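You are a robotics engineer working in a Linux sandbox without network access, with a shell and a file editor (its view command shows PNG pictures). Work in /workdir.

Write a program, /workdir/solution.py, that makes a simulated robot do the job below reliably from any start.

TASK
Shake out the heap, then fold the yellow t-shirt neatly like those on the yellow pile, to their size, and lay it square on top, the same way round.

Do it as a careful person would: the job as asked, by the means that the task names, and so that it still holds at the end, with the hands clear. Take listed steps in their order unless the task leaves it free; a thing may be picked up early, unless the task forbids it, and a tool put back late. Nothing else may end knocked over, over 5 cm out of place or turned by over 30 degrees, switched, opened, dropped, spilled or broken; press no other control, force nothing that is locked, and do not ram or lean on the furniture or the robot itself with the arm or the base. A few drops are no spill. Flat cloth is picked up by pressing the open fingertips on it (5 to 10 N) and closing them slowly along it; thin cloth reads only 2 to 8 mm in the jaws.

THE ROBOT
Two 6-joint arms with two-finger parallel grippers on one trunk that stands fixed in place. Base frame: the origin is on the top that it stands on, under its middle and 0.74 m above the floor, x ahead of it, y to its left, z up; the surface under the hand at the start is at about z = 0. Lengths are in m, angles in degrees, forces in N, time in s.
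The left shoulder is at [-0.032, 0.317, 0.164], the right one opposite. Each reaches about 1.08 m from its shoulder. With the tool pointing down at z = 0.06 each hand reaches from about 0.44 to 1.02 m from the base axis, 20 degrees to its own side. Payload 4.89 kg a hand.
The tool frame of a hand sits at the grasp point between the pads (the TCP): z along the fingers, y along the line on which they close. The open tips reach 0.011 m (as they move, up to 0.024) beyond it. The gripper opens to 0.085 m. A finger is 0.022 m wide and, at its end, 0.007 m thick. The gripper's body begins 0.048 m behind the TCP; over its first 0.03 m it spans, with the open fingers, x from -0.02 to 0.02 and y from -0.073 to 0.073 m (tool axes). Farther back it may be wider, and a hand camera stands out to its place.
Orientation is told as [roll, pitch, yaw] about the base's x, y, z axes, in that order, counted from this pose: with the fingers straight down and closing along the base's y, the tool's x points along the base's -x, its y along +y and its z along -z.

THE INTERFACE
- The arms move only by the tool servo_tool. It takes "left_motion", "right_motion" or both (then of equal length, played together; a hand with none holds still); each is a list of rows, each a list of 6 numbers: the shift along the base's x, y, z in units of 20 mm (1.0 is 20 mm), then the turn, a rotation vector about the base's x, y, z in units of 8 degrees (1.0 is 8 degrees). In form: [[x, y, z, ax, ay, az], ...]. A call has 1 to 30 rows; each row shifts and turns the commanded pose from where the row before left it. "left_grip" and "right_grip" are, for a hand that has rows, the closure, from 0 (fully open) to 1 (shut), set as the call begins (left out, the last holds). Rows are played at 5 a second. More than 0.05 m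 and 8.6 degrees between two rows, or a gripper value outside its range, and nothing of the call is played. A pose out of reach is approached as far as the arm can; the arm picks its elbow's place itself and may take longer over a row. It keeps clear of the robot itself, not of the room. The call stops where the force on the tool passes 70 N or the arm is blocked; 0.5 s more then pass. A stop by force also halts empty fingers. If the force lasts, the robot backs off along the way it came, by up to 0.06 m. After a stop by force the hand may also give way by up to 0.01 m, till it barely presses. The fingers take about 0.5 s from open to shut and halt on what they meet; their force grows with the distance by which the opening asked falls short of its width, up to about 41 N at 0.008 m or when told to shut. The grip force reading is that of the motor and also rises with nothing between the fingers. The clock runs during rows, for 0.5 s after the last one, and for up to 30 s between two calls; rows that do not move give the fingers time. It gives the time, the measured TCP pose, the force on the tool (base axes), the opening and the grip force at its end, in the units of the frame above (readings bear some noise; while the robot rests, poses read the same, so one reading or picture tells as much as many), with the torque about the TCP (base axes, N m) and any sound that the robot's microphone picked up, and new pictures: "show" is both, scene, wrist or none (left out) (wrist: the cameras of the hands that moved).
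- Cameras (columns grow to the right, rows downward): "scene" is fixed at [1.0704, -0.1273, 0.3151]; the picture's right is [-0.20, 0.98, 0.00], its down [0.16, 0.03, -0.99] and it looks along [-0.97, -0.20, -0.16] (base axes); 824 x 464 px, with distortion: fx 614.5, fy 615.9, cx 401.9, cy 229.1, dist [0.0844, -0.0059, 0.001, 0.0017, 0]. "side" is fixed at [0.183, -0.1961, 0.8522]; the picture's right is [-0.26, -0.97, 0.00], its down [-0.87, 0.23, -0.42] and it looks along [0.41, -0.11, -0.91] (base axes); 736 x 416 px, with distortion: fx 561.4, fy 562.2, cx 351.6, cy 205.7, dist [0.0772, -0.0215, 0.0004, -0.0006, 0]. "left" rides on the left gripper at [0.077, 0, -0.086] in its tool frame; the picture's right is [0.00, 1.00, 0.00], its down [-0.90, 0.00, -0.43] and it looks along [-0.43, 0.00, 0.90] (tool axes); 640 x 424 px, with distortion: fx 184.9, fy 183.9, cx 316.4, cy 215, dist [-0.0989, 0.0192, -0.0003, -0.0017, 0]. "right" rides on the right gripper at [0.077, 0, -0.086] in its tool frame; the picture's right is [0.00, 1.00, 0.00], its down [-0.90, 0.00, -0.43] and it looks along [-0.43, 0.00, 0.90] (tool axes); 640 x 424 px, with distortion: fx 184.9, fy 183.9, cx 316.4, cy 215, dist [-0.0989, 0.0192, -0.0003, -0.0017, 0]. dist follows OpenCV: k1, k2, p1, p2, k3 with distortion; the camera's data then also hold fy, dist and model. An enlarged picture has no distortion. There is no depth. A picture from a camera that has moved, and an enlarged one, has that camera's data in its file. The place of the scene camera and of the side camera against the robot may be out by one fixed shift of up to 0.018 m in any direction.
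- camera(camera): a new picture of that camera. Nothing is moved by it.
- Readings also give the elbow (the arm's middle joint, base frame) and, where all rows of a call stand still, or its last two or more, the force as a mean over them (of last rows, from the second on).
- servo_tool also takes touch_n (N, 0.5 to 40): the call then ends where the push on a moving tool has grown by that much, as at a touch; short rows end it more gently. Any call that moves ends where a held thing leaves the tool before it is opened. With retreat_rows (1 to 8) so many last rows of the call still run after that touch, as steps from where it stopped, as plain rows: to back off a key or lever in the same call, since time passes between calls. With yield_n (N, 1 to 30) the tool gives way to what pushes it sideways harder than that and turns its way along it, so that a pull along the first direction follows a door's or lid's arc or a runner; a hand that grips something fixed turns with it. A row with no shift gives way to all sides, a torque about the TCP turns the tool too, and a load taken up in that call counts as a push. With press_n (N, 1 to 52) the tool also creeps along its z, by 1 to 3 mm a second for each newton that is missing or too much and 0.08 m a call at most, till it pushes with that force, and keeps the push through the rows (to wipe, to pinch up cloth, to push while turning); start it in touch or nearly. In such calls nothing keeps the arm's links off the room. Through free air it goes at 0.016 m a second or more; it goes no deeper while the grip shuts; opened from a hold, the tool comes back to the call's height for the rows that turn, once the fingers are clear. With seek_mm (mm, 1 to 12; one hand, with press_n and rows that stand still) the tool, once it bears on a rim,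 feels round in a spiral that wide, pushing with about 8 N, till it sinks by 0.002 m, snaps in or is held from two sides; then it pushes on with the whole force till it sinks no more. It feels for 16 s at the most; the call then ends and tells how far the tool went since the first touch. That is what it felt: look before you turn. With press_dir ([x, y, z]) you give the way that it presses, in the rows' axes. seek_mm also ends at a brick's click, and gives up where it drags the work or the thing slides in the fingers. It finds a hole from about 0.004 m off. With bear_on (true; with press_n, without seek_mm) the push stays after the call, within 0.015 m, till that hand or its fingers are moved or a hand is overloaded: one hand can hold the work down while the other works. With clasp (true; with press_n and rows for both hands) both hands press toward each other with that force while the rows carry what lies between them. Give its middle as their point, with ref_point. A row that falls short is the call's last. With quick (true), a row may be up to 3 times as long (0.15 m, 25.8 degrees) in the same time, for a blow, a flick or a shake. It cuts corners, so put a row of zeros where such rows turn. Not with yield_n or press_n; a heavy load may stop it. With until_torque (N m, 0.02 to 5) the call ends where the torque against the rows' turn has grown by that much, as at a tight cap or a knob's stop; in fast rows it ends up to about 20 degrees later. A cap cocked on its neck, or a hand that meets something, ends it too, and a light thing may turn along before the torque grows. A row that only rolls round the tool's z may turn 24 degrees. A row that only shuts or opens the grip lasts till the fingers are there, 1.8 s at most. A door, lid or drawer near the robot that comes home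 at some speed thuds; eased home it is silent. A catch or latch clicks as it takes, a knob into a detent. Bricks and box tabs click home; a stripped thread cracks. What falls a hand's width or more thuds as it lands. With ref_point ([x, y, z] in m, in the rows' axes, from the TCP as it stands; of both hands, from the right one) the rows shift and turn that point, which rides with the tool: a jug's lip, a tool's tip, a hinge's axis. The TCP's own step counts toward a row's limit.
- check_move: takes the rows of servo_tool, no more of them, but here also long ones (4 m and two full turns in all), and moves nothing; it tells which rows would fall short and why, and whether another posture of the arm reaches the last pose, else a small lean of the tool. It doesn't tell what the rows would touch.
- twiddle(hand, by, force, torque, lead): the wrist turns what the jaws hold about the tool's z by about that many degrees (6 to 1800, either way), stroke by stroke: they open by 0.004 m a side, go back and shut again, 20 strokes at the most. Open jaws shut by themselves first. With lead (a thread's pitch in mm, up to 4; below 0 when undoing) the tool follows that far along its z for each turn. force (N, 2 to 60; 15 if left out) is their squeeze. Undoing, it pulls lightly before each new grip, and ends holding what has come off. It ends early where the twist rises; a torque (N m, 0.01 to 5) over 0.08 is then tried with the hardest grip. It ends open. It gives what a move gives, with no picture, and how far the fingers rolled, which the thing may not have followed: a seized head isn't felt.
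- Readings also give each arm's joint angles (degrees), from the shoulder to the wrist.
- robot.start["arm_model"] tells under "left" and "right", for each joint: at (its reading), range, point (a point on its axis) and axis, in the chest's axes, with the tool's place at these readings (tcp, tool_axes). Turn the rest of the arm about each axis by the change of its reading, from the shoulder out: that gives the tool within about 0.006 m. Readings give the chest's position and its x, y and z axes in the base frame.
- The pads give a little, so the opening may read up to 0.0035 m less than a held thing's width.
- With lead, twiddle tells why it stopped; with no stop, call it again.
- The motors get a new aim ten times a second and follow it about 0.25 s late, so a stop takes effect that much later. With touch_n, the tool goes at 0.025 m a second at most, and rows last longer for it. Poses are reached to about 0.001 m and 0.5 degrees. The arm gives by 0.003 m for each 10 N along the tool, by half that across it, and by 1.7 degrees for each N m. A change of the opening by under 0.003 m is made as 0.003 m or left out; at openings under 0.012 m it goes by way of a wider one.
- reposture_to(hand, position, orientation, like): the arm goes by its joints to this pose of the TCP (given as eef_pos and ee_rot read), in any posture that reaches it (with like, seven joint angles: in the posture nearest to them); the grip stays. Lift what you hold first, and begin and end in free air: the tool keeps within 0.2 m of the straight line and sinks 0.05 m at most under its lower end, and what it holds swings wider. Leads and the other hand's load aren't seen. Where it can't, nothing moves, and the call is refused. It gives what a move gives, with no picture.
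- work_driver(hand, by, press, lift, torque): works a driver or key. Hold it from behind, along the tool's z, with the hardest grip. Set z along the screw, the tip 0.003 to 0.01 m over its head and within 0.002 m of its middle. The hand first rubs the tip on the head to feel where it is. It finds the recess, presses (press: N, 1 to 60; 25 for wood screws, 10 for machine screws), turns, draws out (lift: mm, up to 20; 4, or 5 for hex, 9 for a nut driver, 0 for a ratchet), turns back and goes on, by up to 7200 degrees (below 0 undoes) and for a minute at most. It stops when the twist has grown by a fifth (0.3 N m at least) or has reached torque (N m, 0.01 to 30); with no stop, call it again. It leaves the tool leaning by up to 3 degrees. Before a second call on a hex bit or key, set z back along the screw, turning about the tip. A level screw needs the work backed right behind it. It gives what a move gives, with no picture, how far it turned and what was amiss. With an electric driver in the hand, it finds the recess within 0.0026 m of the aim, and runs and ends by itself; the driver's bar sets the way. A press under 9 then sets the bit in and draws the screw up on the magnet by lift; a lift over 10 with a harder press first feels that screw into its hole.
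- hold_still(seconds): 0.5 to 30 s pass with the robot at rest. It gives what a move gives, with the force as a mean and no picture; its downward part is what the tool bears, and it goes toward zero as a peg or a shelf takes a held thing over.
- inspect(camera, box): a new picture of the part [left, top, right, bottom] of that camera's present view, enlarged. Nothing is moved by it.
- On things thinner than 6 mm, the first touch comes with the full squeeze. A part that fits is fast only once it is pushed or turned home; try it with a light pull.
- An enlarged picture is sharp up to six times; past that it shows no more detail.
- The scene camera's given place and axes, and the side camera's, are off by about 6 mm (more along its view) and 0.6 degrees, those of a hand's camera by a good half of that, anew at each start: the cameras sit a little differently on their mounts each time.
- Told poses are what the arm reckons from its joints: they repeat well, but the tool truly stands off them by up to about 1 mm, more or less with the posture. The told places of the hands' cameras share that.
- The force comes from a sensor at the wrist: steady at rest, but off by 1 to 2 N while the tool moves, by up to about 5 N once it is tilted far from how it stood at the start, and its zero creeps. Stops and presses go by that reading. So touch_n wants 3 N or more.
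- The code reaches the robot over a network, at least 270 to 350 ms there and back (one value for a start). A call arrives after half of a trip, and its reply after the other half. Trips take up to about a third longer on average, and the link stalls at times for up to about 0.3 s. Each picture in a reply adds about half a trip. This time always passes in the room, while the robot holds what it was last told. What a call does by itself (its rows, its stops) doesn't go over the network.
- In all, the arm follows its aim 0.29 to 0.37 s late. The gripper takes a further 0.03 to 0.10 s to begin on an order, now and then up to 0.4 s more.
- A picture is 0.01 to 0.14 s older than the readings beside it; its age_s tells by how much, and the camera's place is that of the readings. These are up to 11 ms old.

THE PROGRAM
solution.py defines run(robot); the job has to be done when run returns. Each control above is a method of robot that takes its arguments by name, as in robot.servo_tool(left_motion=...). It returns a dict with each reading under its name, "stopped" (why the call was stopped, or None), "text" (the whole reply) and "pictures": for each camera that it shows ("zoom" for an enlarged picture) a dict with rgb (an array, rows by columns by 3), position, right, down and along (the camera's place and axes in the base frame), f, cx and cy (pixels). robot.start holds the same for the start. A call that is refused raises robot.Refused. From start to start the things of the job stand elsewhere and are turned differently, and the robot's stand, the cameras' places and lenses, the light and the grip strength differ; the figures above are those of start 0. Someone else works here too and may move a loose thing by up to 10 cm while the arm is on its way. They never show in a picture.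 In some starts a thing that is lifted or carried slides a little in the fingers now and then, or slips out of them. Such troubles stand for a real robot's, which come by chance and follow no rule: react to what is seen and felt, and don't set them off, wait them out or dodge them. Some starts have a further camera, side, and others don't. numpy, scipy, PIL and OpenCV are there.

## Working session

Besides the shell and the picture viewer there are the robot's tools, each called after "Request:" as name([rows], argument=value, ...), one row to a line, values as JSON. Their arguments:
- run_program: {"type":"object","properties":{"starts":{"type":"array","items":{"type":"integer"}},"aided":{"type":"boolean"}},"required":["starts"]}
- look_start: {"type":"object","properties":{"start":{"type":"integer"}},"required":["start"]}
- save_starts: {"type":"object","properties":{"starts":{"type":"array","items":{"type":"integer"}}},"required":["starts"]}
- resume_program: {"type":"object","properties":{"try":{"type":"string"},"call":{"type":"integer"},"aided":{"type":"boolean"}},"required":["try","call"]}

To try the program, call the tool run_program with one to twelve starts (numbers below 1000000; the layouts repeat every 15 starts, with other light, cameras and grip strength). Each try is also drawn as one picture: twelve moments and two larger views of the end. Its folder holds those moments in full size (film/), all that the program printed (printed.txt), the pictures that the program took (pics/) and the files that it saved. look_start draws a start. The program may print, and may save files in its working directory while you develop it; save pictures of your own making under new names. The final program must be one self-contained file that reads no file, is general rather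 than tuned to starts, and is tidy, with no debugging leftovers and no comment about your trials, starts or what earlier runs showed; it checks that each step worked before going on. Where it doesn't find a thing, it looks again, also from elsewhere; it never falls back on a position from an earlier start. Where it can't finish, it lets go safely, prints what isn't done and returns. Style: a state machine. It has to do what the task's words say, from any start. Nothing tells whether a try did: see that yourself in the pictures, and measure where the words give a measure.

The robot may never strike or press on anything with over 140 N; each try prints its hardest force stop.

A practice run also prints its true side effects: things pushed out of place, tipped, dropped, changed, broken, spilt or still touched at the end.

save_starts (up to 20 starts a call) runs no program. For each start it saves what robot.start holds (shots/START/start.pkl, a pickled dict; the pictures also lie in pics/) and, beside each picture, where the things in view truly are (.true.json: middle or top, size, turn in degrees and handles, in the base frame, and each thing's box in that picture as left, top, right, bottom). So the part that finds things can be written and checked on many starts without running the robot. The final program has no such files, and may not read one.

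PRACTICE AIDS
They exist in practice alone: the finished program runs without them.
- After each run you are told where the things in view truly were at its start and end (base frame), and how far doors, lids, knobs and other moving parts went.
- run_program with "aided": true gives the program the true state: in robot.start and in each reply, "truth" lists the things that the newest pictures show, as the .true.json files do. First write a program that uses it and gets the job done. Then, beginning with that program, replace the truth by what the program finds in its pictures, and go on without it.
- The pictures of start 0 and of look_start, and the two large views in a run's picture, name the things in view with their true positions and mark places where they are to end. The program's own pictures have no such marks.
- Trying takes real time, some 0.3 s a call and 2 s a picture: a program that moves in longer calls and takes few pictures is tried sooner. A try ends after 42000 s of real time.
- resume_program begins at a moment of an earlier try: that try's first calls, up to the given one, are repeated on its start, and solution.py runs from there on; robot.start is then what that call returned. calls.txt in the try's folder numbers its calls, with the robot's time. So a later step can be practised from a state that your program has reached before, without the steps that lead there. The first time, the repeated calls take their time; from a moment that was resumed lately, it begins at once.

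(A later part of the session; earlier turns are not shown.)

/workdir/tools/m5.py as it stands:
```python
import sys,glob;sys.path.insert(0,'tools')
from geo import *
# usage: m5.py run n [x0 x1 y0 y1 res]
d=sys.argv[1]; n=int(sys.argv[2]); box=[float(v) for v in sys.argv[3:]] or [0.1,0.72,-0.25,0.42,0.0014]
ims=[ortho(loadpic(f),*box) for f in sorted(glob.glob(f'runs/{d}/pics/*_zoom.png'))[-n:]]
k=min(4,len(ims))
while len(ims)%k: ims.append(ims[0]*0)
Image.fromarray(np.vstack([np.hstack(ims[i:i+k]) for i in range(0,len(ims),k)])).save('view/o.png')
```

View /workdir/view/a.png

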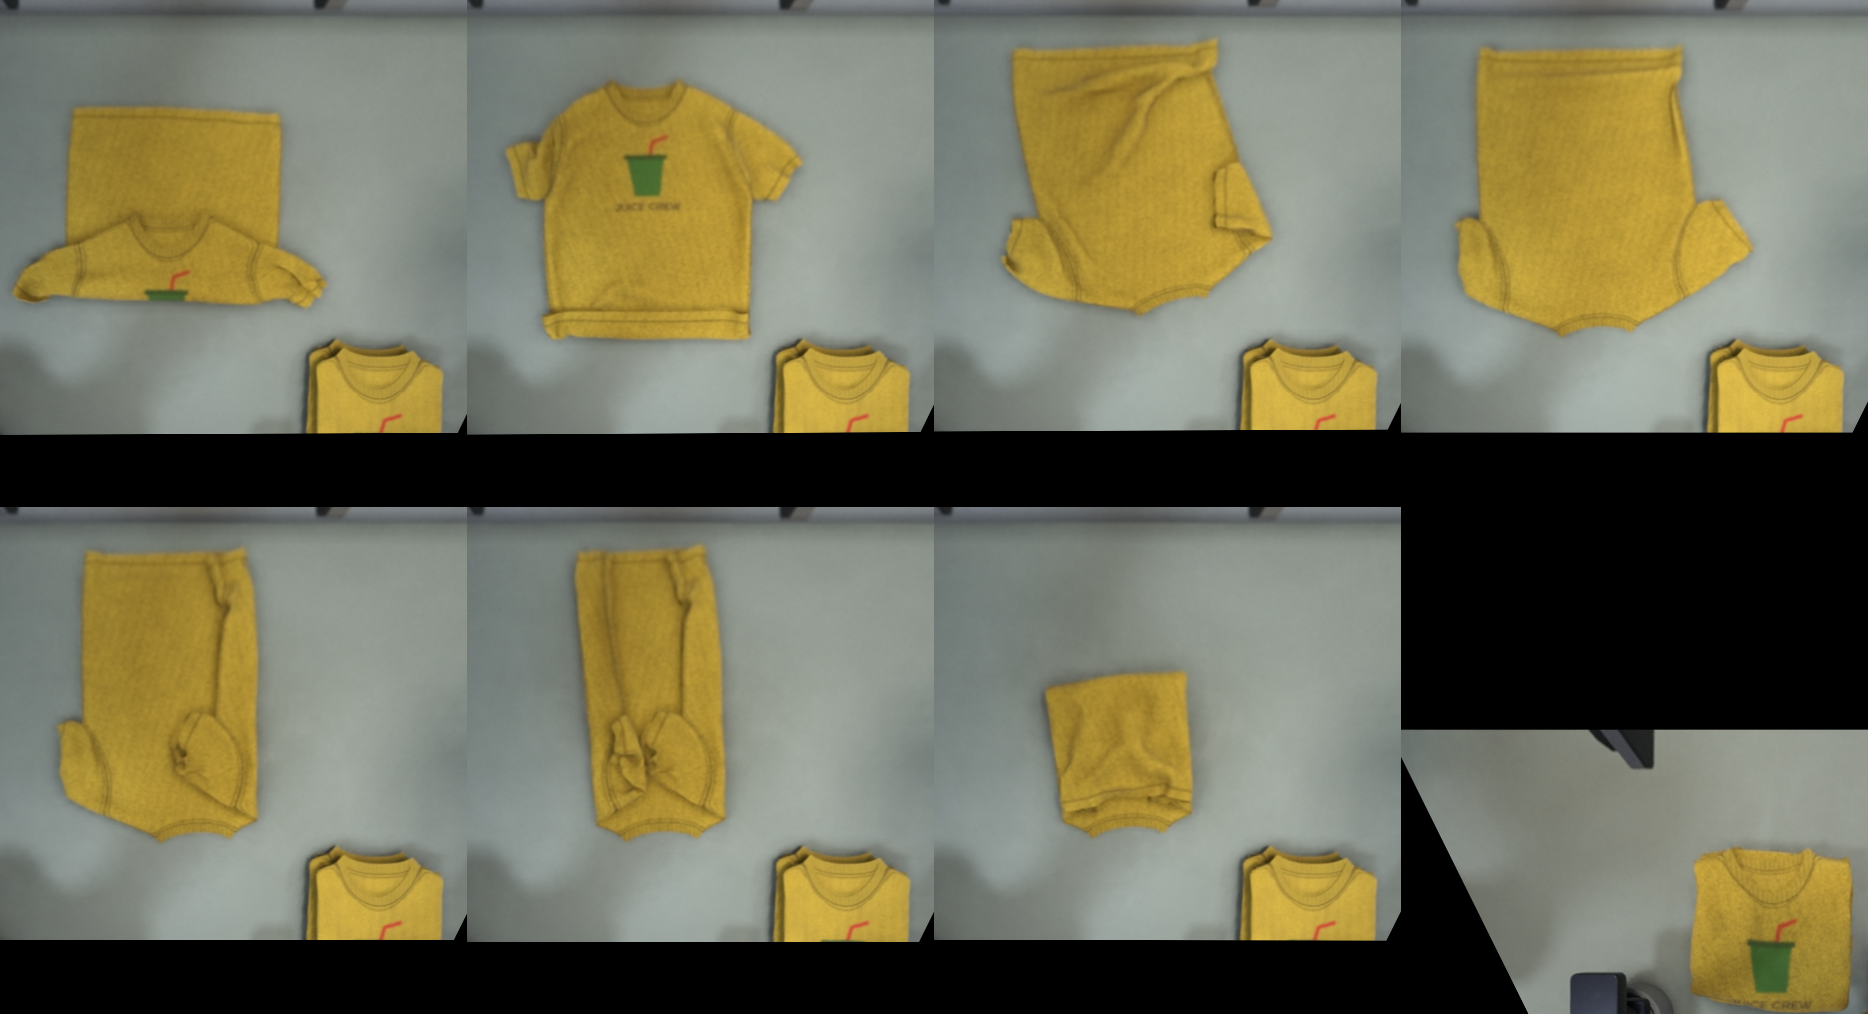

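View /workdir/view/b.png

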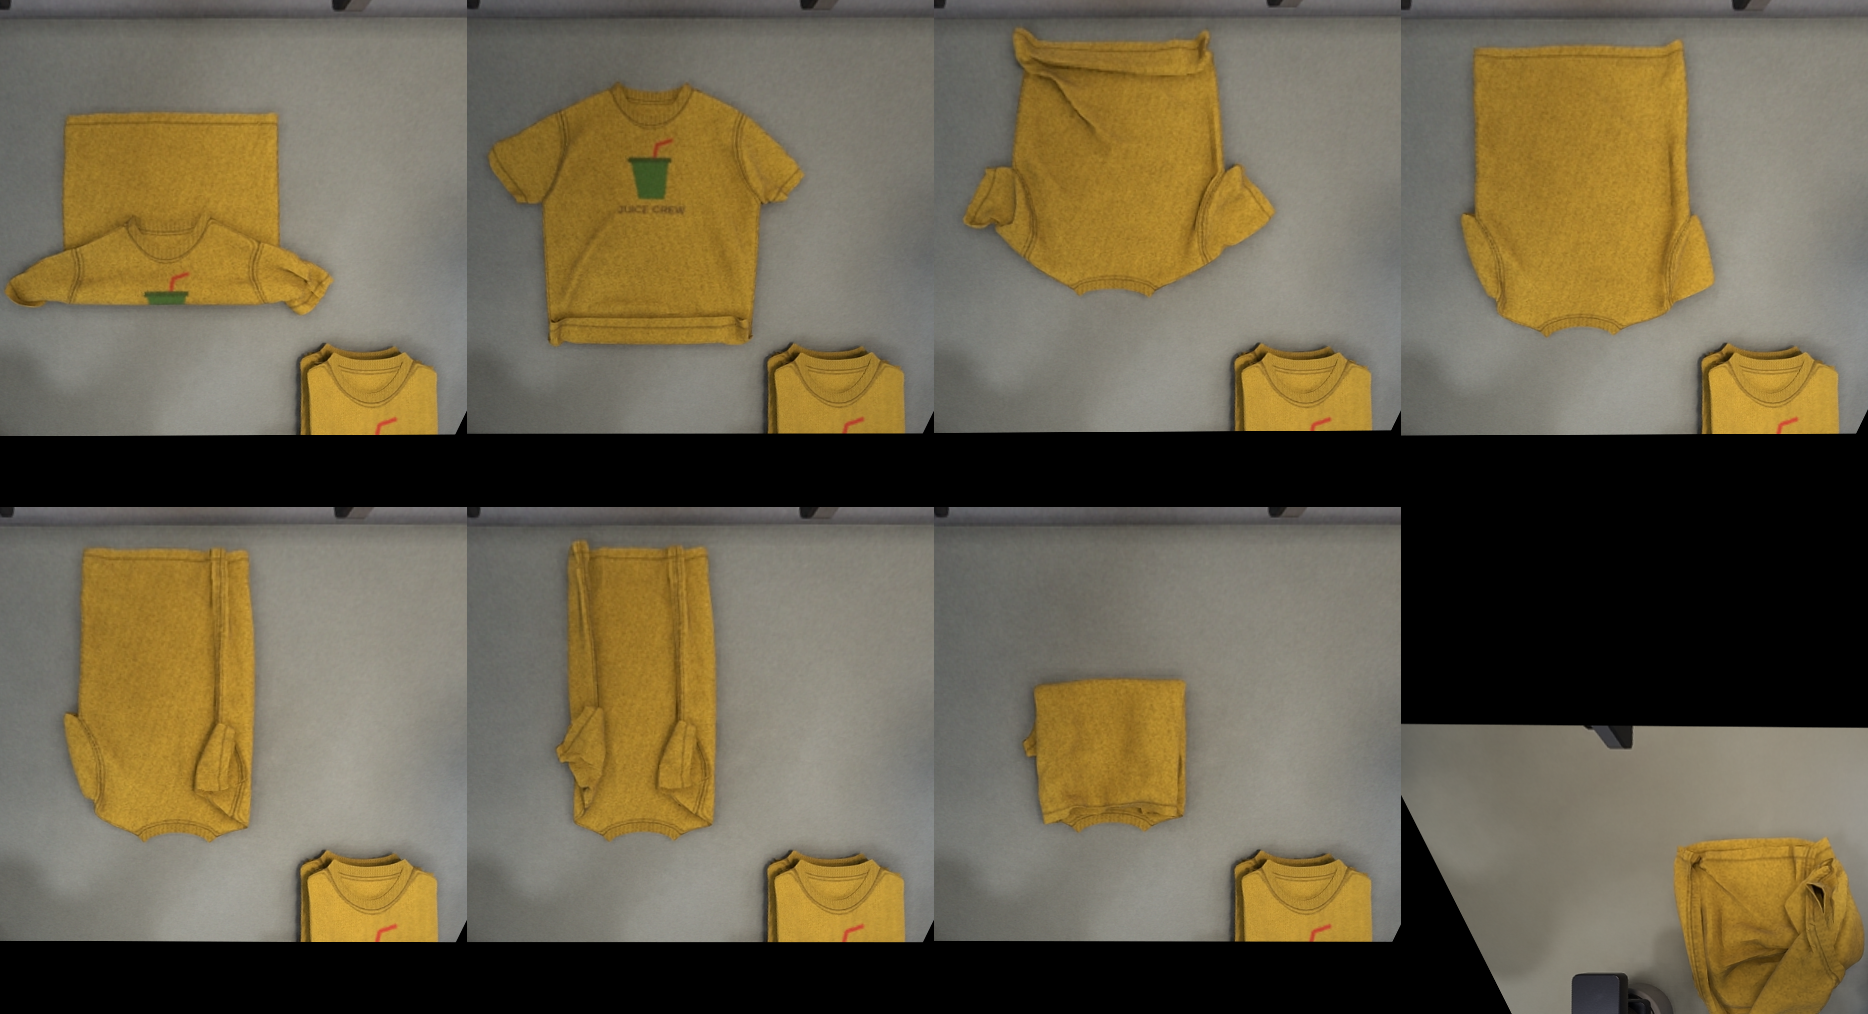

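View /workdir/runs/015_start9/film.png

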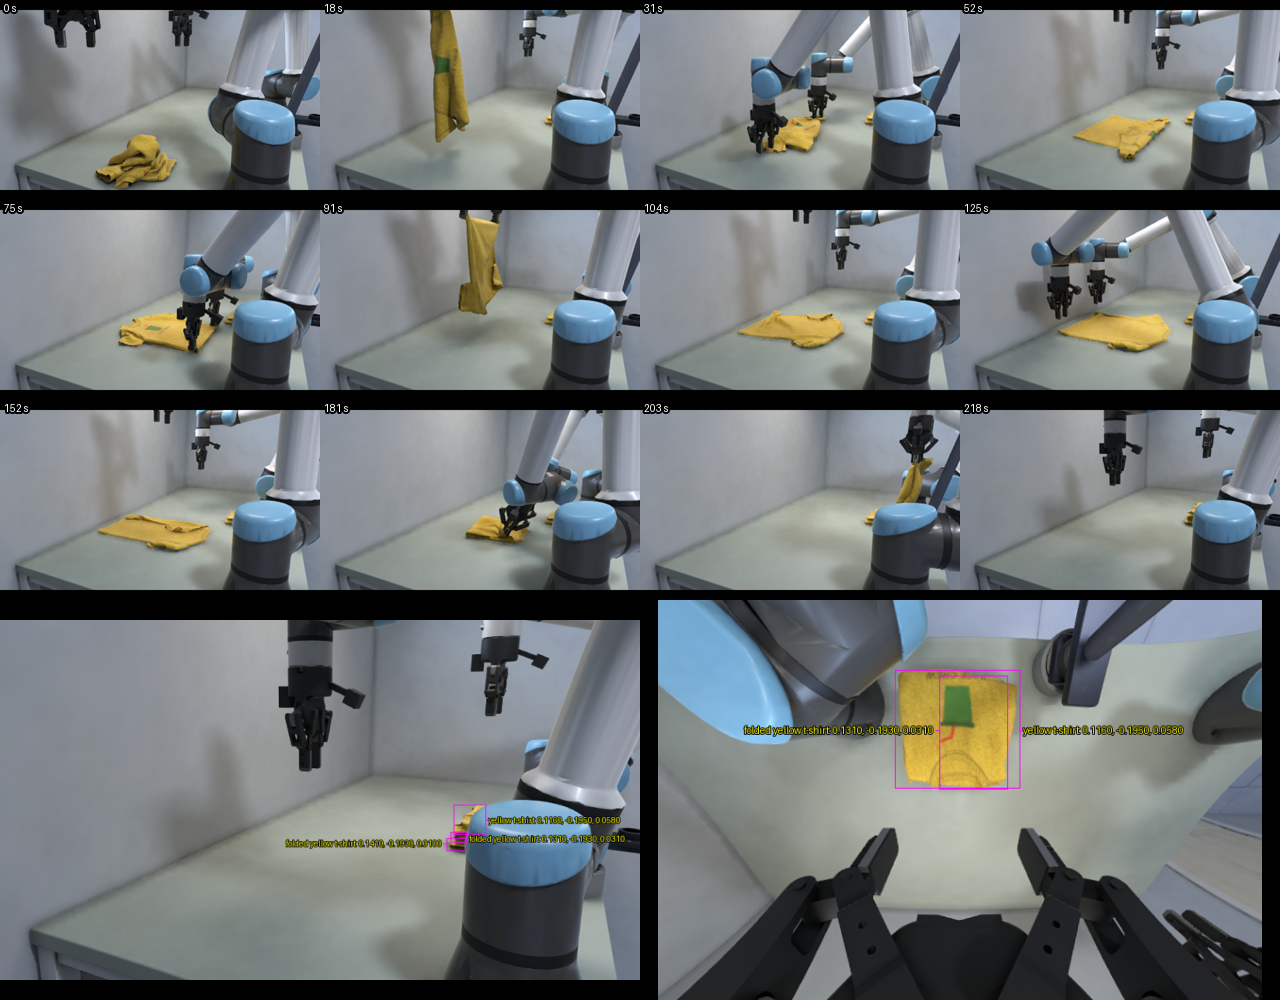

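```bash
cd /workdir && for s in 9 11 14 12; do echo "== $s"; grep -v TRUTH runs/015_start$s/log.txt | tail -22 | cut -c1-200; done; ls runs/015_start9/pics | tail -30; ls runs/015_start9/film
```

```text
== 9
NO ROOM {('left', 'wall'): -0.011, ('right', 'wall'): -0.02}
NO ROOM {('left', 'wall'): np.float64(-0.011), ('right', 'wall'): np.float64(-0.02)}
#62 t=173.3  l=[0.672,0.177,0.027] [0,0,-84] w=0.0401 F=[0,0,3] r=[0.682,0.024,0.027] [0,0,93] w=0.0401 F=[0,0,2]
#63 t=174.9  l=[0.672,0.177,0.026] [0,0,-84] w=0.0401 F=[0,0,7] r=[0.682,0.024,0.026] [0,0,93] w=0.0405 F=[0,1,8]
#64 t=176.5  l=[0.672,0.176,0.028] [0,0,-84] w=0.0037 F=[1,0,7] r=[0.681,0.024,0.028] [0,0,93] w=0.0031 F=[-1,0,9]
#65 t=181.0  l=[0.328,0.141,0.04] [25,0,-84] w=0.0037 F=[1,0,0] r=[0.336,0.005,0.04] [-25,0,93] w=0.0031 F=[1,-1,1]
#66 t=183.1  l=[0.313,0.14,0.097] [25,0,-84] w=0.0296 F=[1,0,-1] r=[0.321,0.004,0.097] [-25,0,93] w=0.0299 F=[1,-1,0]
[0.0031, 0.0037]
#67 t=186.7  l=[0.455,0.101,0.452] [0,0,0] w=0.0853 F=[0,0,0] r=[0.419,-0.32,0.248] [0,0,0] w=0.0299 F=[0,0,0]
#68 inspect
packet 0.0014 0.234 [(np.float64(0.094), np.float64(0.094)), (np.float64(0.096), np.float64(0.099)), (np.float64(0.096), np.float64(0.103)), (np.float64(0.094), np.float64(0.108))]
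carry turn -6.099742654950887
#69 t=191.8  l=[0.308,0.148,0.031] [0,0,-87] w=0.0456 F=[0,1,4] r=[0.316,-0.003,0.031] [0,0,93] w=0.0452 F=[0,0,2]
#70 t=193.4  l=[0.309,0.148,0.029] [1,0,-87] w=0.0456 F=[0,1,6] r=[0.317,-0.003,0.028] [-1,0,93] w=0.0456 F=[0,-1,6]
#71 t=196.0  l=[0.308,0.148,0.031] [1,0,-87] w=0.0031 F=[0,0,9] r=[0.318,-0.003,0.031] [-1,0,93] w=0.0044 F=[1,0,10]
#72 t=202.9  l=[0.059,-0.081,0.305] [0,0,-92] w=0.0031 F=[0,0,0] r=[0.053,-0.234,0.304] [0,0,88] w=0.0041 F=[0,0,0]
#73 t=204.3  l=[0.009,-0.111,0.303] [0,0,-93] w=0.0031 F=[0,0,-1] r=[0.001,-0.263,0.303] [0,0,87] w=0.0041 F=[0,0,0]
#74 t=209.3  l=[0.216,-0.118,0.08] [-49,-15,-94] w=0.0031 F=[0,-1,1] r=[0.198,-0.264,0.085] [15,27,78] w=0.0041 F=[2,0,0]
#75 t=211.6  l=[0.244,-0.113,0.128] [-49,-15,-93] w=0.0299 F=[1,0,1] r=[0.209,-0.251,0.14] [15,27,78] w=0.0299 F=[2,0,0]
#76 t=214.2  l=[0.064,-0.113,0.261] [-13,0,-93] w=0.0299 F=[0,0,0] r=[0.043,-0.26,0.26] [-18,12,83] w=0.0299 F=[2,-1,1]
#77 t=217.6  l=[0.42,0.227,0.248] [0,0,0] w=0.0299 F=[0,0,0] r=[0.176,-0.194,0.312] [0,0,0] w=0.0853 F=[0,0,0]
#78 inspect
== 11
NO ROOM {('left', 'wall'): -0.015, ('right', 'wall'): -0.016}
NO ROOM {('left', 'wall'): np.float64(-0.015), ('right', 'wall'): np.float64(-0.016)}
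#50 t=136.1  l=[0.676,0.18,0.027] [0,0,-86] w=0.0404 F=[-1,0,3] r=[0.677,0.017,0.027] [0,0,90] w=0.0404 F=[0,-1,4]
#51 t=138.0  l=[0.677,0.18,0.028] [0,0,-86] w=0.0048 F=[0,1,9] r=[0.677,0.016,0.028] [0,0,90] w=0.0044 F=[-1,0,8]
#52 t=142.5  l=[0.32,0.153,0.04] [25,0,-85] w=0.0044 F=[-1,0,0] r=[0.321,0.018,0.041] [-25,0,90] w=0.0044 F=[0,0,0]
#53 t=144.6  l=[0.304,0.152,0.098] [25,0,-85] w=0.0304 F=[-1,1,0] r=[0.306,0.018,0.098] [-25,0,90] w=0.0304 F=[0,0,0]
[0.0044, 0.0048]
#54 t=148.1  l=[0.455,0.1,0.453] [0,0,0] w=0.0852 F=[0,-1,-1] r=[0.419,-0.321,0.249] [0,0,0] w=0.0304 F=[-1,0,0]
#55 inspect
packet 0.0025 0.232 [(np.float64(0.095), np.float64(0.108)), (np.float64(0.097), np.float64(0.106)), (np.float64(0.097), np.float64(0.104)), (np.float64(0.097), np.float64(0.11))]
carry turn 5.928793368890297
#56 t=153.2  l=[0.311,0.166,0.032] [0,0,-90] w=0.0452 F=[0,0,2] r=[0.311,0.005,0.031] [0,0,90] w=0.0452 F=[0,0,2]
#57 t=154.8  l=[0.312,0.166,0.03] [1,0,-90] w=0.0456 F=[0,1,5] r=[0.312,0.006,0.03] [-1,0,90] w=0.0456 F=[0,0,6]
#58 t=157.7  l=[0.312,0.165,0.031] [0,0,-90] w=0.0036 F=[1,0,9] r=[0.312,0.005,0.032] [0,0,90] w=0.0048 F=[-2,-1,10]
#59 t=164.6  l=[0.06,-0.086,0.302] [0,0,-85] w=0.0032 F=[0,-1,0] r=[0.077,-0.248,0.302] [0,0,96] w=0.0048 F=[0,0,0]
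#60 t=166.0  l=[0.01,-0.117,0.301] [0,0,-84] w=0.0032 F=[0,0,0] r=[0.03,-0.279,0.302] [0,0,96] w=0.0048 F=[1,0,0]
#61 t=171.8  l=[0.214,-0.095,0.081] [-50,0,-84] w=0.0032 F=[2,-1,1] r=[0.222,-0.253,0.086] [20,17,92] w=0.0048 F=[0,0,1]
#62 t=174.2  l=[0.241,-0.092,0.128] [-50,0,-84] w=0.03 F=[2,-2,1] r=[0.234,-0.242,0.143] [20,17,92] w=0.0296 F=[0,0,0]
#63 t=176.6  l=[0.064,-0.111,0.261] [-13,0,-84] w=0.03 F=[1,-1,0] r=[0.07,-0.268,0.26] [-16,17,92] w=0.0296 F=[0,0,0]
#64 t=180.8  l=[0.416,0.236,0.248] [0,0,0] w=0.03 F=[0,0,0] r=[0.188,-0.186,0.312] [0,0,0] w=0.0852 F=[0,-1,0]
   drift left [ 0.0035 -0.0005  0.0019]
#65 inspect
== 14
#63 t=158.4  l=[0.683,0.186,0.044] [0,0,-87] w=0.0408 F=[0,0,1] r=[0.683,0.026,0.045] [0,0,88] w=0.0403 F=[0,0,1]
#64 t=159.9  l=[0.682,0.186,0.038] [0,0,-87] w=0.0408 F=[0,0,0] r=[0.683,0.025,0.036] [0,0,88] w=0.0403 F=[0,0,1]
#65 t=161.5  l=[0.683,0.186,0.03] [0,0,-87] w=0.0408 F=[0,0,2] r=[0.683,0.025,0.028] [0,0,88] w=0.0403 F=[0,0,2]
#66 t=163.1  l=[0.682,0.186,0.026] [0,0,-87] w=0.0408 F=[-1,0,2] r=[0.683,0.026,0.027] [0,0,88] w=0.0403 F=[-1,-1,7]
#67 t=169.1  l=[0.683,0.185,0.027] [0,0,-87] w=0.0036 F=[-2,0,9] r=[0.683,0.026,0.029] [0,0,89] w=0.0048 F=[0,1,8]
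#68 t=173.7  l=[0.323,0.167,0.041] [25,0,-87] w=0.0036 F=[0,1,1] r=[0.324,0.031,0.041] [-25,0,89] w=0.0043 F=[0,-1,1]
#69 t=175.7  l=[0.308,0.166,0.098] [25,0,-87] w=0.0295 F=[-1,1,0] r=[0.309,0.032,0.097] [-24,0,89] w=0.0295 F=[0,-1,0]
[0.0048, 0.0036]
#70 t=179.1  l=[0.456,0.1,0.453] [0,0,0] w=0.0852 F=[0,0,0] r=[0.42,-0.321,0.248] [0,0,0] w=0.0295 F=[0,0,0]
#71 inspect
packet 0.0021 0.225 [(np.float64(0.107), np.float64(0.106)), (np.float64(0.107), np.float64(0.11)), (np.float64(0.109), np.float64(0.116)), (np.float64(0.108), np.float64(0.111))]
carry turn -1.2829076089595617
#72 t=184.2  l=[0.317,0.18,0.032] [0,0,-90] w=0.0451 F=[0,0,2] r=[0.318,0.005,0.031] [0,0,90] w=0.0456 F=[0,0,2]
#73 t=185.8  l=[0.317,0.18,0.03] [0,0,-90] w=0.0451 F=[0,0,5] r=[0.318,0.005,0.029] [0,0,90] w=0.0456 F=[0,-1,5]
#74 t=191.8  l=[0.318,0.18,0.03] [0,0,-90] w=0.0065 F=[1,0,9] r=[0.319,0.006,0.031] [0,0,90] w=0.0053 F=[2,0,9]
#75 t=198.8  l=[0.047,-0.072,0.295] [0,0,-91] w=0.0048 F=[0,0,0] r=[0.042,-0.249,0.295] [1,0,89] w=0.0053 F=[0,0,0]
#76 t=200.0  l=[0.023,-0.088,0.294] [0,0,-91] w=0.0048 F=[0,0,0] r=[0.018,-0.263,0.295] [1,0,89] w=0.0053 F=[1,0,0]
#77 t=205.0  l=[0.221,-0.09,0.081] [-50,0,-91] w=0.0048 F=[1,-1,0] r=[0.206,-0.258,0.086] [17,28,81] w=0.0048 F=[0,0,2]
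#78 t=207.4  l=[0.248,-0.091,0.128] [-50,0,-91] w=0.0295 F=[1,-1,0] r=[0.219,-0.244,0.142] [17,28,81] w=0.03 F=[1,0,0]
#79 t=209.8  l=[0.075,-0.088,0.256] [-13,0,-91] w=0.0295 F=[0,0,0] r=[0.063,-0.259,0.256] [-2,14,87] w=0.03 F=[0,0,0]
#80 t=213.1  l=[0.42,0.244,0.248] [0,0,0] w=0.0295 F=[0,0,0] r=[0.182,-0.178,0.314] [1,0,0] w=0.0852 F=[0,0,0]
#81 inspect
== 12
#62 t=161.8  l=[0.68,0.201,0.084] [0,0,-85] w=0.0406 F=[0,0,1] r=[0.683,0.031,0.082] [0,1,88] w=0.0406 F=[-1,0,0]
#63 t=163.3  l=[0.68,0.201,0.076] [0,0,-85] w=0.0406 F=[0,0,0] r=[0.682,0.031,0.073] [0,1,88] w=0.0406 F=[-1,0,1]
#64 t=164.8  l=[0.68,0.201,0.068] [0,0,-85] w=0.0406 F=[0,0,1] r=[0.682,0.031,0.066] [0,1,88] w=0.0406 F=[0,0,0]
#65 t=166.4  l=[0.68,0.201,0.06] [0,0,-85] w=0.0406 F=[0,0,0] r=[0.682,0.031,0.057] [0,1,88] w=0.0406 F=[-1,0,0]
#66 t=167.7  l=[0.68,0.201,0.059] [0,0,-85] w=0.0 F=[0,0,1] r=[0.683,0.031,0.056] [0,1,88] w=0.0 F=[0,0,0]
#67 t=172.1  l=[0.329,0.175,0.043] [25,0,-86] w=0.0 F=[0,0,2] r=[0.334,0.039,0.042] [-25,0,89] w=0.0 F=[0,1,1]
#68 t=174.0  l=[0.314,0.174,0.099] [25,0,-86] w=0.03 F=[1,0,1] r=[0.319,0.04,0.099] [-25,0,89] w=0.03 F=[-1,1,0]
[0.0, 0.0]
#69 t=177.3  l=[0.455,0.099,0.455] [0,0,0] w=0.085 F=[0,0,0] r=[0.42,-0.321,0.25] [0,0,0] w=0.03 F=[0,0,0]
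#70 inspect
packet 0.0013 0.399 [(np.float64(0.101), np.float64(0.094)), (np.float64(0.103), np.float64(0.098)), (np.float64(0.103), np.float64(0.1)), (np.float64(0.104), np.float64(0.097))]
carry turn -3.8150826266539752
#71 t=182.4  l=[0.647,0.199,0.032] [0,0,-88] w=0.0452 F=[0,0,0] r=[0.653,0.032,0.033] [0,0,92] w=0.0449 F=[0,-1,0]
#72 t=184.0  l=[0.647,0.199,0.026] [0,0,-88] w=0.0456 F=[0,1,7] r=[0.653,0.032,0.026] [0,0,92] w=0.0452 F=[-1,0,8]
#73 t=186.6  l=[0.647,0.198,0.029] [0,0,-88] w=0.007 F=[1,0,9] r=[0.654,0.032,0.028] [0,0,92] w=0.007 F=[0,0,8]
#74 t=193.5  l=[0.373,0.062,0.5] [0,0,-90] w=0.0066 F=[0,0,0] r=[0.373,-0.106,0.5] [0,0,90] w=0.007 F=[0,0,0]
#75 t=195.9  l=[0.415,-0.116,0.494] [0,0,-92] w=0.0066 F=[0,0,0] r=[0.409,-0.284,0.493] [0,0,88] w=0.007 F=[0,0,0]
#76 t=203.4  l=[0.043,-0.102,0.09] [-15,0,-92] w=0.0066 F=[0,0,0] r=[0.019,-0.26,0.084] [-34,27,80] w=0.0066 F=[-1,2,2]
#77 t=205.7  l=[0.052,-0.102,0.148] [-15,0,-92] w=0.03 F=[0,0,0] r=[0.002,-0.243,0.134] [-33,27,80] w=0.03 F=[-1,2,1]
#78 t=209.3  l=[0.348,-0.113,0.435] [0,0,-92] w=0.0296 F=[0,0,0] r=[0.342,-0.282,0.434] [0,0,88] w=0.03 F=[0,0,0]
#79 t=212.4  l=[0.419,0.231,0.249] [0,0,0] w=0.0296 F=[0,0,0] r=[0.171,-0.191,0.313] [0,0,0] w=0.085 F=[0,0,0]
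#80 inspect
002_zoom.json
002_zoom.png
014_zoom.json
014_zoom.png
028_zoom.json
028_zoom.png
040_zoom.json
040_zoom.png
054_zoom.json
054_zoom.png
066_zoom.json
066_zoom.png
076_zoom.json
076_zoom.png
085_zoom.json
085_zoom.png
093_zoom.json
093_zoom.png
100_left.json
100_left.png
100_right.json
100_right.png
100_scene.json
100_scene.png
101_left.json
101_left.png
101_right.json
101_right.png
106_zoom.json
106_zoom.png
00_0s.png
01_18s.png
02_31s.png
03_52s.png
04_75s.png
05_91s.png
06_104s.png
07_125s.png
08_152s.png
09_181s.png
10_203s.png
11_218s.png
```

```bash
cd /workdir && python3 - <<'E'
from PIL import Image
import glob, numpy as np
rows=[]
for s in (9,11,14):
    f=sorted(glob.glob(f'runs/015_start{s}/pics/*_left.png'))[-2:]+sorted(glob.glob(f'runs/015_start{s}/pics/*_right.png'))[-2:]
    f=[f[0],f[2],f[1],f[3]]
    rows.append(np.hstack([np.array(Image.open(x).convert('RGB').resize((480,318))) for x in f]))
Image.fromarray(np.vstack(rows)).save('view/a.png')
E
for s in 12 14; do grep -n -B2 -A2 -i 'force\|stop' runs/015_start$s/log.txt | cut -c1-220; done; python3 tools/m5.py 015_start11 8 0.0 0.76 -0.34 0.36 0.0015; cp view/o.png view/b.png
```

```text
16-#12 t=30.1  l=[0.501,0.32,0.026] [0,0,-22] w=0.0043 F=[0,-2,6] r=[0.466,-0.095,0.027] [0,0,-4] w=0.0031 F=[1,2,8]
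17-#13 t=33.3  l=[0.489,0.314,0.383] [0,0,-17] w=0.0043 F=[0,0,0] r=[0.489,-0.096,0.383] [0,0,1] w=0.0031 F=[0,0,-1]
18:#14 t=35.4 stopped in row 7 (left hand): the force on the tool changed  l=[0.489,0.335,0.383] [0,0,-17] w=0.0043 F=[0,-3,0] r=[0.489,-0.117,0.383] [0,0,1] w=0.0035 F=[0,3,0]
19-#15 t=37.4  l=[0.49,0.335,0.383] [0,0,-17] w=0.0043 F=[0,-3,0] r=[0.489,-0.117,0.383] [0,0,1] w=0.0035 F=[0,3,0]
20-#16 t=41.5  l=[0.33,0.33,0.032] [0,0,-16] w=0.0043 F=[0,-2,1] r=[0.33,-0.11,0.033] [0,0,2] w=0.0031 F=[0,2,0]
--
28-#22 t=54.6  l=[0.584,0.247,0.026] [0,0,-3] w=0.0031 F=[-1,-2,8] r=[0.568,-0.033,0.026] [0,0,-3] w=0.0035 F=[0,3,8]
29-#23 t=57.7  l=[0.479,0.221,0.474] [0,0,0] w=0.0031 F=[0,0,0] r=[0.479,-0.043,0.473] [0,0,0] w=0.0035 F=[0,0,-1]
30:#24 t=59.6 stopped in row 5 (right hand): the force on the tool changed l=[0.48,0.235,0.474] [0,0,0] w=0.0031 F=[0,-3,0] r=[0.479,-0.055,0.472] [0,0,0] w=0.0035 F=[-1,3,0]
31-#25 t=61.6  l=[0.48,0.235,0.474] [0,0,0] w=0.0031 F=[0,-3,0] r=[0.48,-0.055,0.472] [0,0,0] w=0.0035 F=[0,3,0]
32-#26 t=66.5  l=[0.275,0.23,0.032] [0,0,0] w=0.0031 F=[0,-1,1] r=[0.274,-0.05,0.033] [0,0,0] w=0.0035 F=[0,1,0]
--
39-#31 t=76.6  l=[0.268,0.231,0.028] [0,0,0] w=0.0035 F=[0,-3,8] r=[0.266,-0.051,0.028] [0,0,0] w=0.0047 F=[-2,1,8]
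40-#32 t=80.0  l=[0.458,0.222,0.474] [0,0,0] w=0.0031 F=[0,0,0] r=[0.46,-0.043,0.473] [0,0,0] w=0.0047 F=[0,0,-1]
41:#33 t=81.8 stopped in row 5 (left hand): the force on the tool changed  l=[0.459,0.235,0.474] [0,0,0] w=0.0035 F=[0,-3,0] r=[0.461,-0.055,0.473] [0,0,0] w=0.0047 F=[-1,3,-1]
42-#34 t=83.8  l=[0.458,0.235,0.474] [0,0,0] w=0.0035 F=[0,-3,0] r=[0.46,-0.055,0.473] [0,0,0] w=0.0047 F=[0,3,0]
43-#35 t=88.5  l=[0.665,0.23,0.033] [0,0,0] w=0.0035 F=[-1,-1,3] r=[0.664,-0.05,0.032] [0,0,0] w=0.0047 F=[-1,1,1]
--
51-#41 t=105.4  l=[0.39,0.21,0.026] [0,0,1] w=0.0043 F=[1,-2,7] r=[0.392,-0.043,0.026] [0,0,1] w=0.0023 F=[0,2,8]
52-#42 t=108.6  l=[0.492,0.208,0.438] [0,0,0] w=0.0039 F=[0,0,0] r=[0.491,-0.028,0.439] [0,0,0] w=0.0023 F=[0,0,-1]
53:#43 t=110.4 stopped in row 5 (right hand): the force on the tool changed l=[0.492,0.221,0.438] [0,0,0] w=0.0043 F=[0,-3,0] r=[0.492,-0.042,0.438] [0,0,0] w=0.0023 F=[0,3,-1]
54-#44 t=112.4  l=[0.492,0.221,0.438] [0,0,0] w=0.0043 F=[0,-3,0] r=[0.492,-0.042,0.438] [0,0,0] w=0.0023 F=[0,3,0]
55-#45 t=117.3  l=[0.305,0.216,0.032] [0,0,0] w=0.0039 F=[1,-1,0] r=[0.304,-0.036,0.031] [0,0,0] w=0.0023 F=[0,1,0]
--
81-NO ROOM {('left', 'wall'): -0.019, ('right', 'wall'): -0.025}
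82-NO ROOM {('left', 'wall'): np.float64(-0.019), ('right', 'wall'): np.float64(-0.025)}
83:#61 t=160.3 stopped in row 13 (right hand): the force on the tool passed l=[0.68,0.201,0.092] [0,0,-86] w=0.0406 F=[0,0,0] r=[0.683,0.032,0.091] [0,1,88] w=0.0406 F=[-1,0,0]
84-#62 t=161.8  l=[0.68,0.201,0.084] [0,0,-85] w=0.0406 F=[0,0,1] r=[0.683,0.031,0.082] [0,1,88] w=0.0406 F=[-1,0,0]
85-#63 t=163.3  l=[0.68,0.201,0.076] [0,0,-85] w=0.0406 F=[0,0,0] r=[0.682,0.031,0.073] [0,1,88] w=0.0406 F=[-1,0,1]
17-#13 t=31.8  l=[0.485,0.311,0.026] [0,0,-8] w=0.0024 F=[0,-2,6] r=[0.444,-0.116,0.027] [0,0,-9] w=0.0031 F=[1,1,6]
18-#14 t=35.1  l=[0.489,0.32,0.384] [0,0,-3] w=0.0024 F=[0,0,0] r=[0.489,-0.102,0.383] [0,0,-3] w=0.0031 F=[0,1,0]
19:#15 t=37.2 stopped in row 6 (left hand): the force on the tool changed  l=[0.489,0.341,0.383] [0,0,-3] w=0.0024 F=[0,-2,0] r=[0.489,-0.122,0.383] [0,0,-3] w=0.0031 F=[0,3,0]
20-#16 t=39.2  l=[0.488,0.341,0.383] [0,0,-3] w=0.0024 F=[0,-3,0] r=[0.49,-0.122,0.383] [0,0,-3] w=0.0031 F=[0,3,0]
21-#17 t=43.4  l=[0.33,0.335,0.032] [0,0,-3] w=0.0024 F=[0,-2,0] r=[0.33,-0.115,0.032] [0,0,-3] w=0.0031 F=[0,2,1]
--
29-#23 t=60.5  l=[0.573,0.244,0.026] [0,0,0] w=0.0041 F=[-1,-2,8] r=[0.573,-0.036,0.026] [0,0,0] w=0.0031 F=[1,1,8]
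30-#24 t=63.8  l=[0.478,0.222,0.474] [0,0,0] w=0.0041 F=[0,1,0] r=[0.479,-0.042,0.474] [0,0,0] w=0.0031 F=[1,0,0]
31:#25 t=65.7 stopped in row 5 (left hand): the force on the tool changed  l=[0.479,0.237,0.473] [0,0,0] w=0.0041 F=[0,-3,0] r=[0.48,-0.055,0.474] [0,0,0] w=0.0031 F=[0,3,0]
32-#26 t=67.7  l=[0.479,0.237,0.473] [0,0,0] w=0.0041 F=[0,-3,0] r=[0.48,-0.056,0.474] [0,0,0] w=0.0031 F=[0,3,0]
33-#27 t=72.8  l=[0.275,0.231,0.032] [0,0,0] w=0.0041 F=[0,-1,2] r=[0.274,-0.051,0.032] [0,0,0] w=0.0031 F=[1,2,1]
--
40-#32 t=83.7  l=[0.262,0.226,0.028] [0,0,0] w=0.0036 F=[0,-3,8] r=[0.262,-0.055,0.027] [0,0,0] w=0.0031 F=[-2,4,9]
41-#33 t=87.0  l=[0.46,0.222,0.474] [0,0,0] w=0.0036 F=[-1,0,0] r=[0.46,-0.043,0.474] [0,0,0] w=0.0031 F=[0,1,0]
42:#34 t=88.7 stopped in row 4 (left hand): the force on the tool changed  l=[0.46,0.23,0.474] [0,0,0] w=0.0036 F=[0,-3,0] r=[0.46,-0.052,0.474] [0,0,0] w=0.0031 F=[0,3,0]
43-#35 t=90.7  l=[0.459,0.229,0.474] [0,0,0] w=0.0036 F=[0,-3,0] r=[0.459,-0.052,0.474] [0,0,0] w=0.0031 F=[1,3,0]
44-#36 t=95.5  l=[0.665,0.225,0.032] [0,0,0] w=0.0036 F=[-1,-1,2] r=[0.664,-0.045,0.032] [0,0,0] w=0.0031 F=[0,1,1]
--
51-#41 t=106.2  l=[0.375,0.215,0.026] [0,0,-1] w=0.0029 F=[0,-4,4] r=[0.368,-0.037,0.026] [0,0,-1] w=0.0029 F=[0,4,6]
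52-#42 t=109.4  l=[0.491,0.208,0.438] [0,0,0] w=0.0029 F=[0,-1,-1] r=[0.492,-0.028,0.438] [0,0,0] w=0.0029 F=[0,1,0]
53:#43 t=111.0 stopped in row 4 (right hand): the force on the tool changed l=[0.492,0.214,0.437] [0,0,0] w=0.0029 F=[0,-3,0] r=[0.492,-0.035,0.437] [0,0,0] w=0.0029 F=[0,3,0]
54-#44 t=112.9  l=[0.492,0.214,0.437] [0,0,0] w=0.0029 F=[0,-4,0] r=[0.493,-0.035,0.438] [0,0,0] w=0.0029 F=[0,4,0]
55-#45 t=118.0  l=[0.305,0.209,0.033] [0,0,0] w=0.0029 F=[0,-1,1] r=[0.306,-0.029,0.032] [0,0,0] w=0.0029 F=[1,2,1]
--
84-NO ROOM {('left', 'wall'): -0.021, ('right', 'wall'): -0.022}
85-NO ROOM {('left', 'wall'): np.float64(-0.021), ('right', 'wall'): np.float64(-0.022)}
86:#62 t=156.7 stopped in row 14 (left hand): the force on the tool passed  l=[0.683,0.186,0.053] [0,0,-87] w=0.0408 F=[-2,0,1] r=[0.683,0.026,0.054] [0,0,88] w=0.0403 F=[1,0,0]
87-#63 t=158.4  l=[0.683,0.186,0.044] [0,0,-87] w=0.0408 F=[0,0,1] r=[0.683,0.026,0.045] [0,0,88] w=0.0403 F=[0,0,1]
88-#64 t=159.9  l=[0.682,0.186,0.038] [0,0,-87] w=0.0408 F=[0,0,0] r=[0.683,0.025,0.036] [0,0,88] w=0.0403 F=[0,0,1]
```

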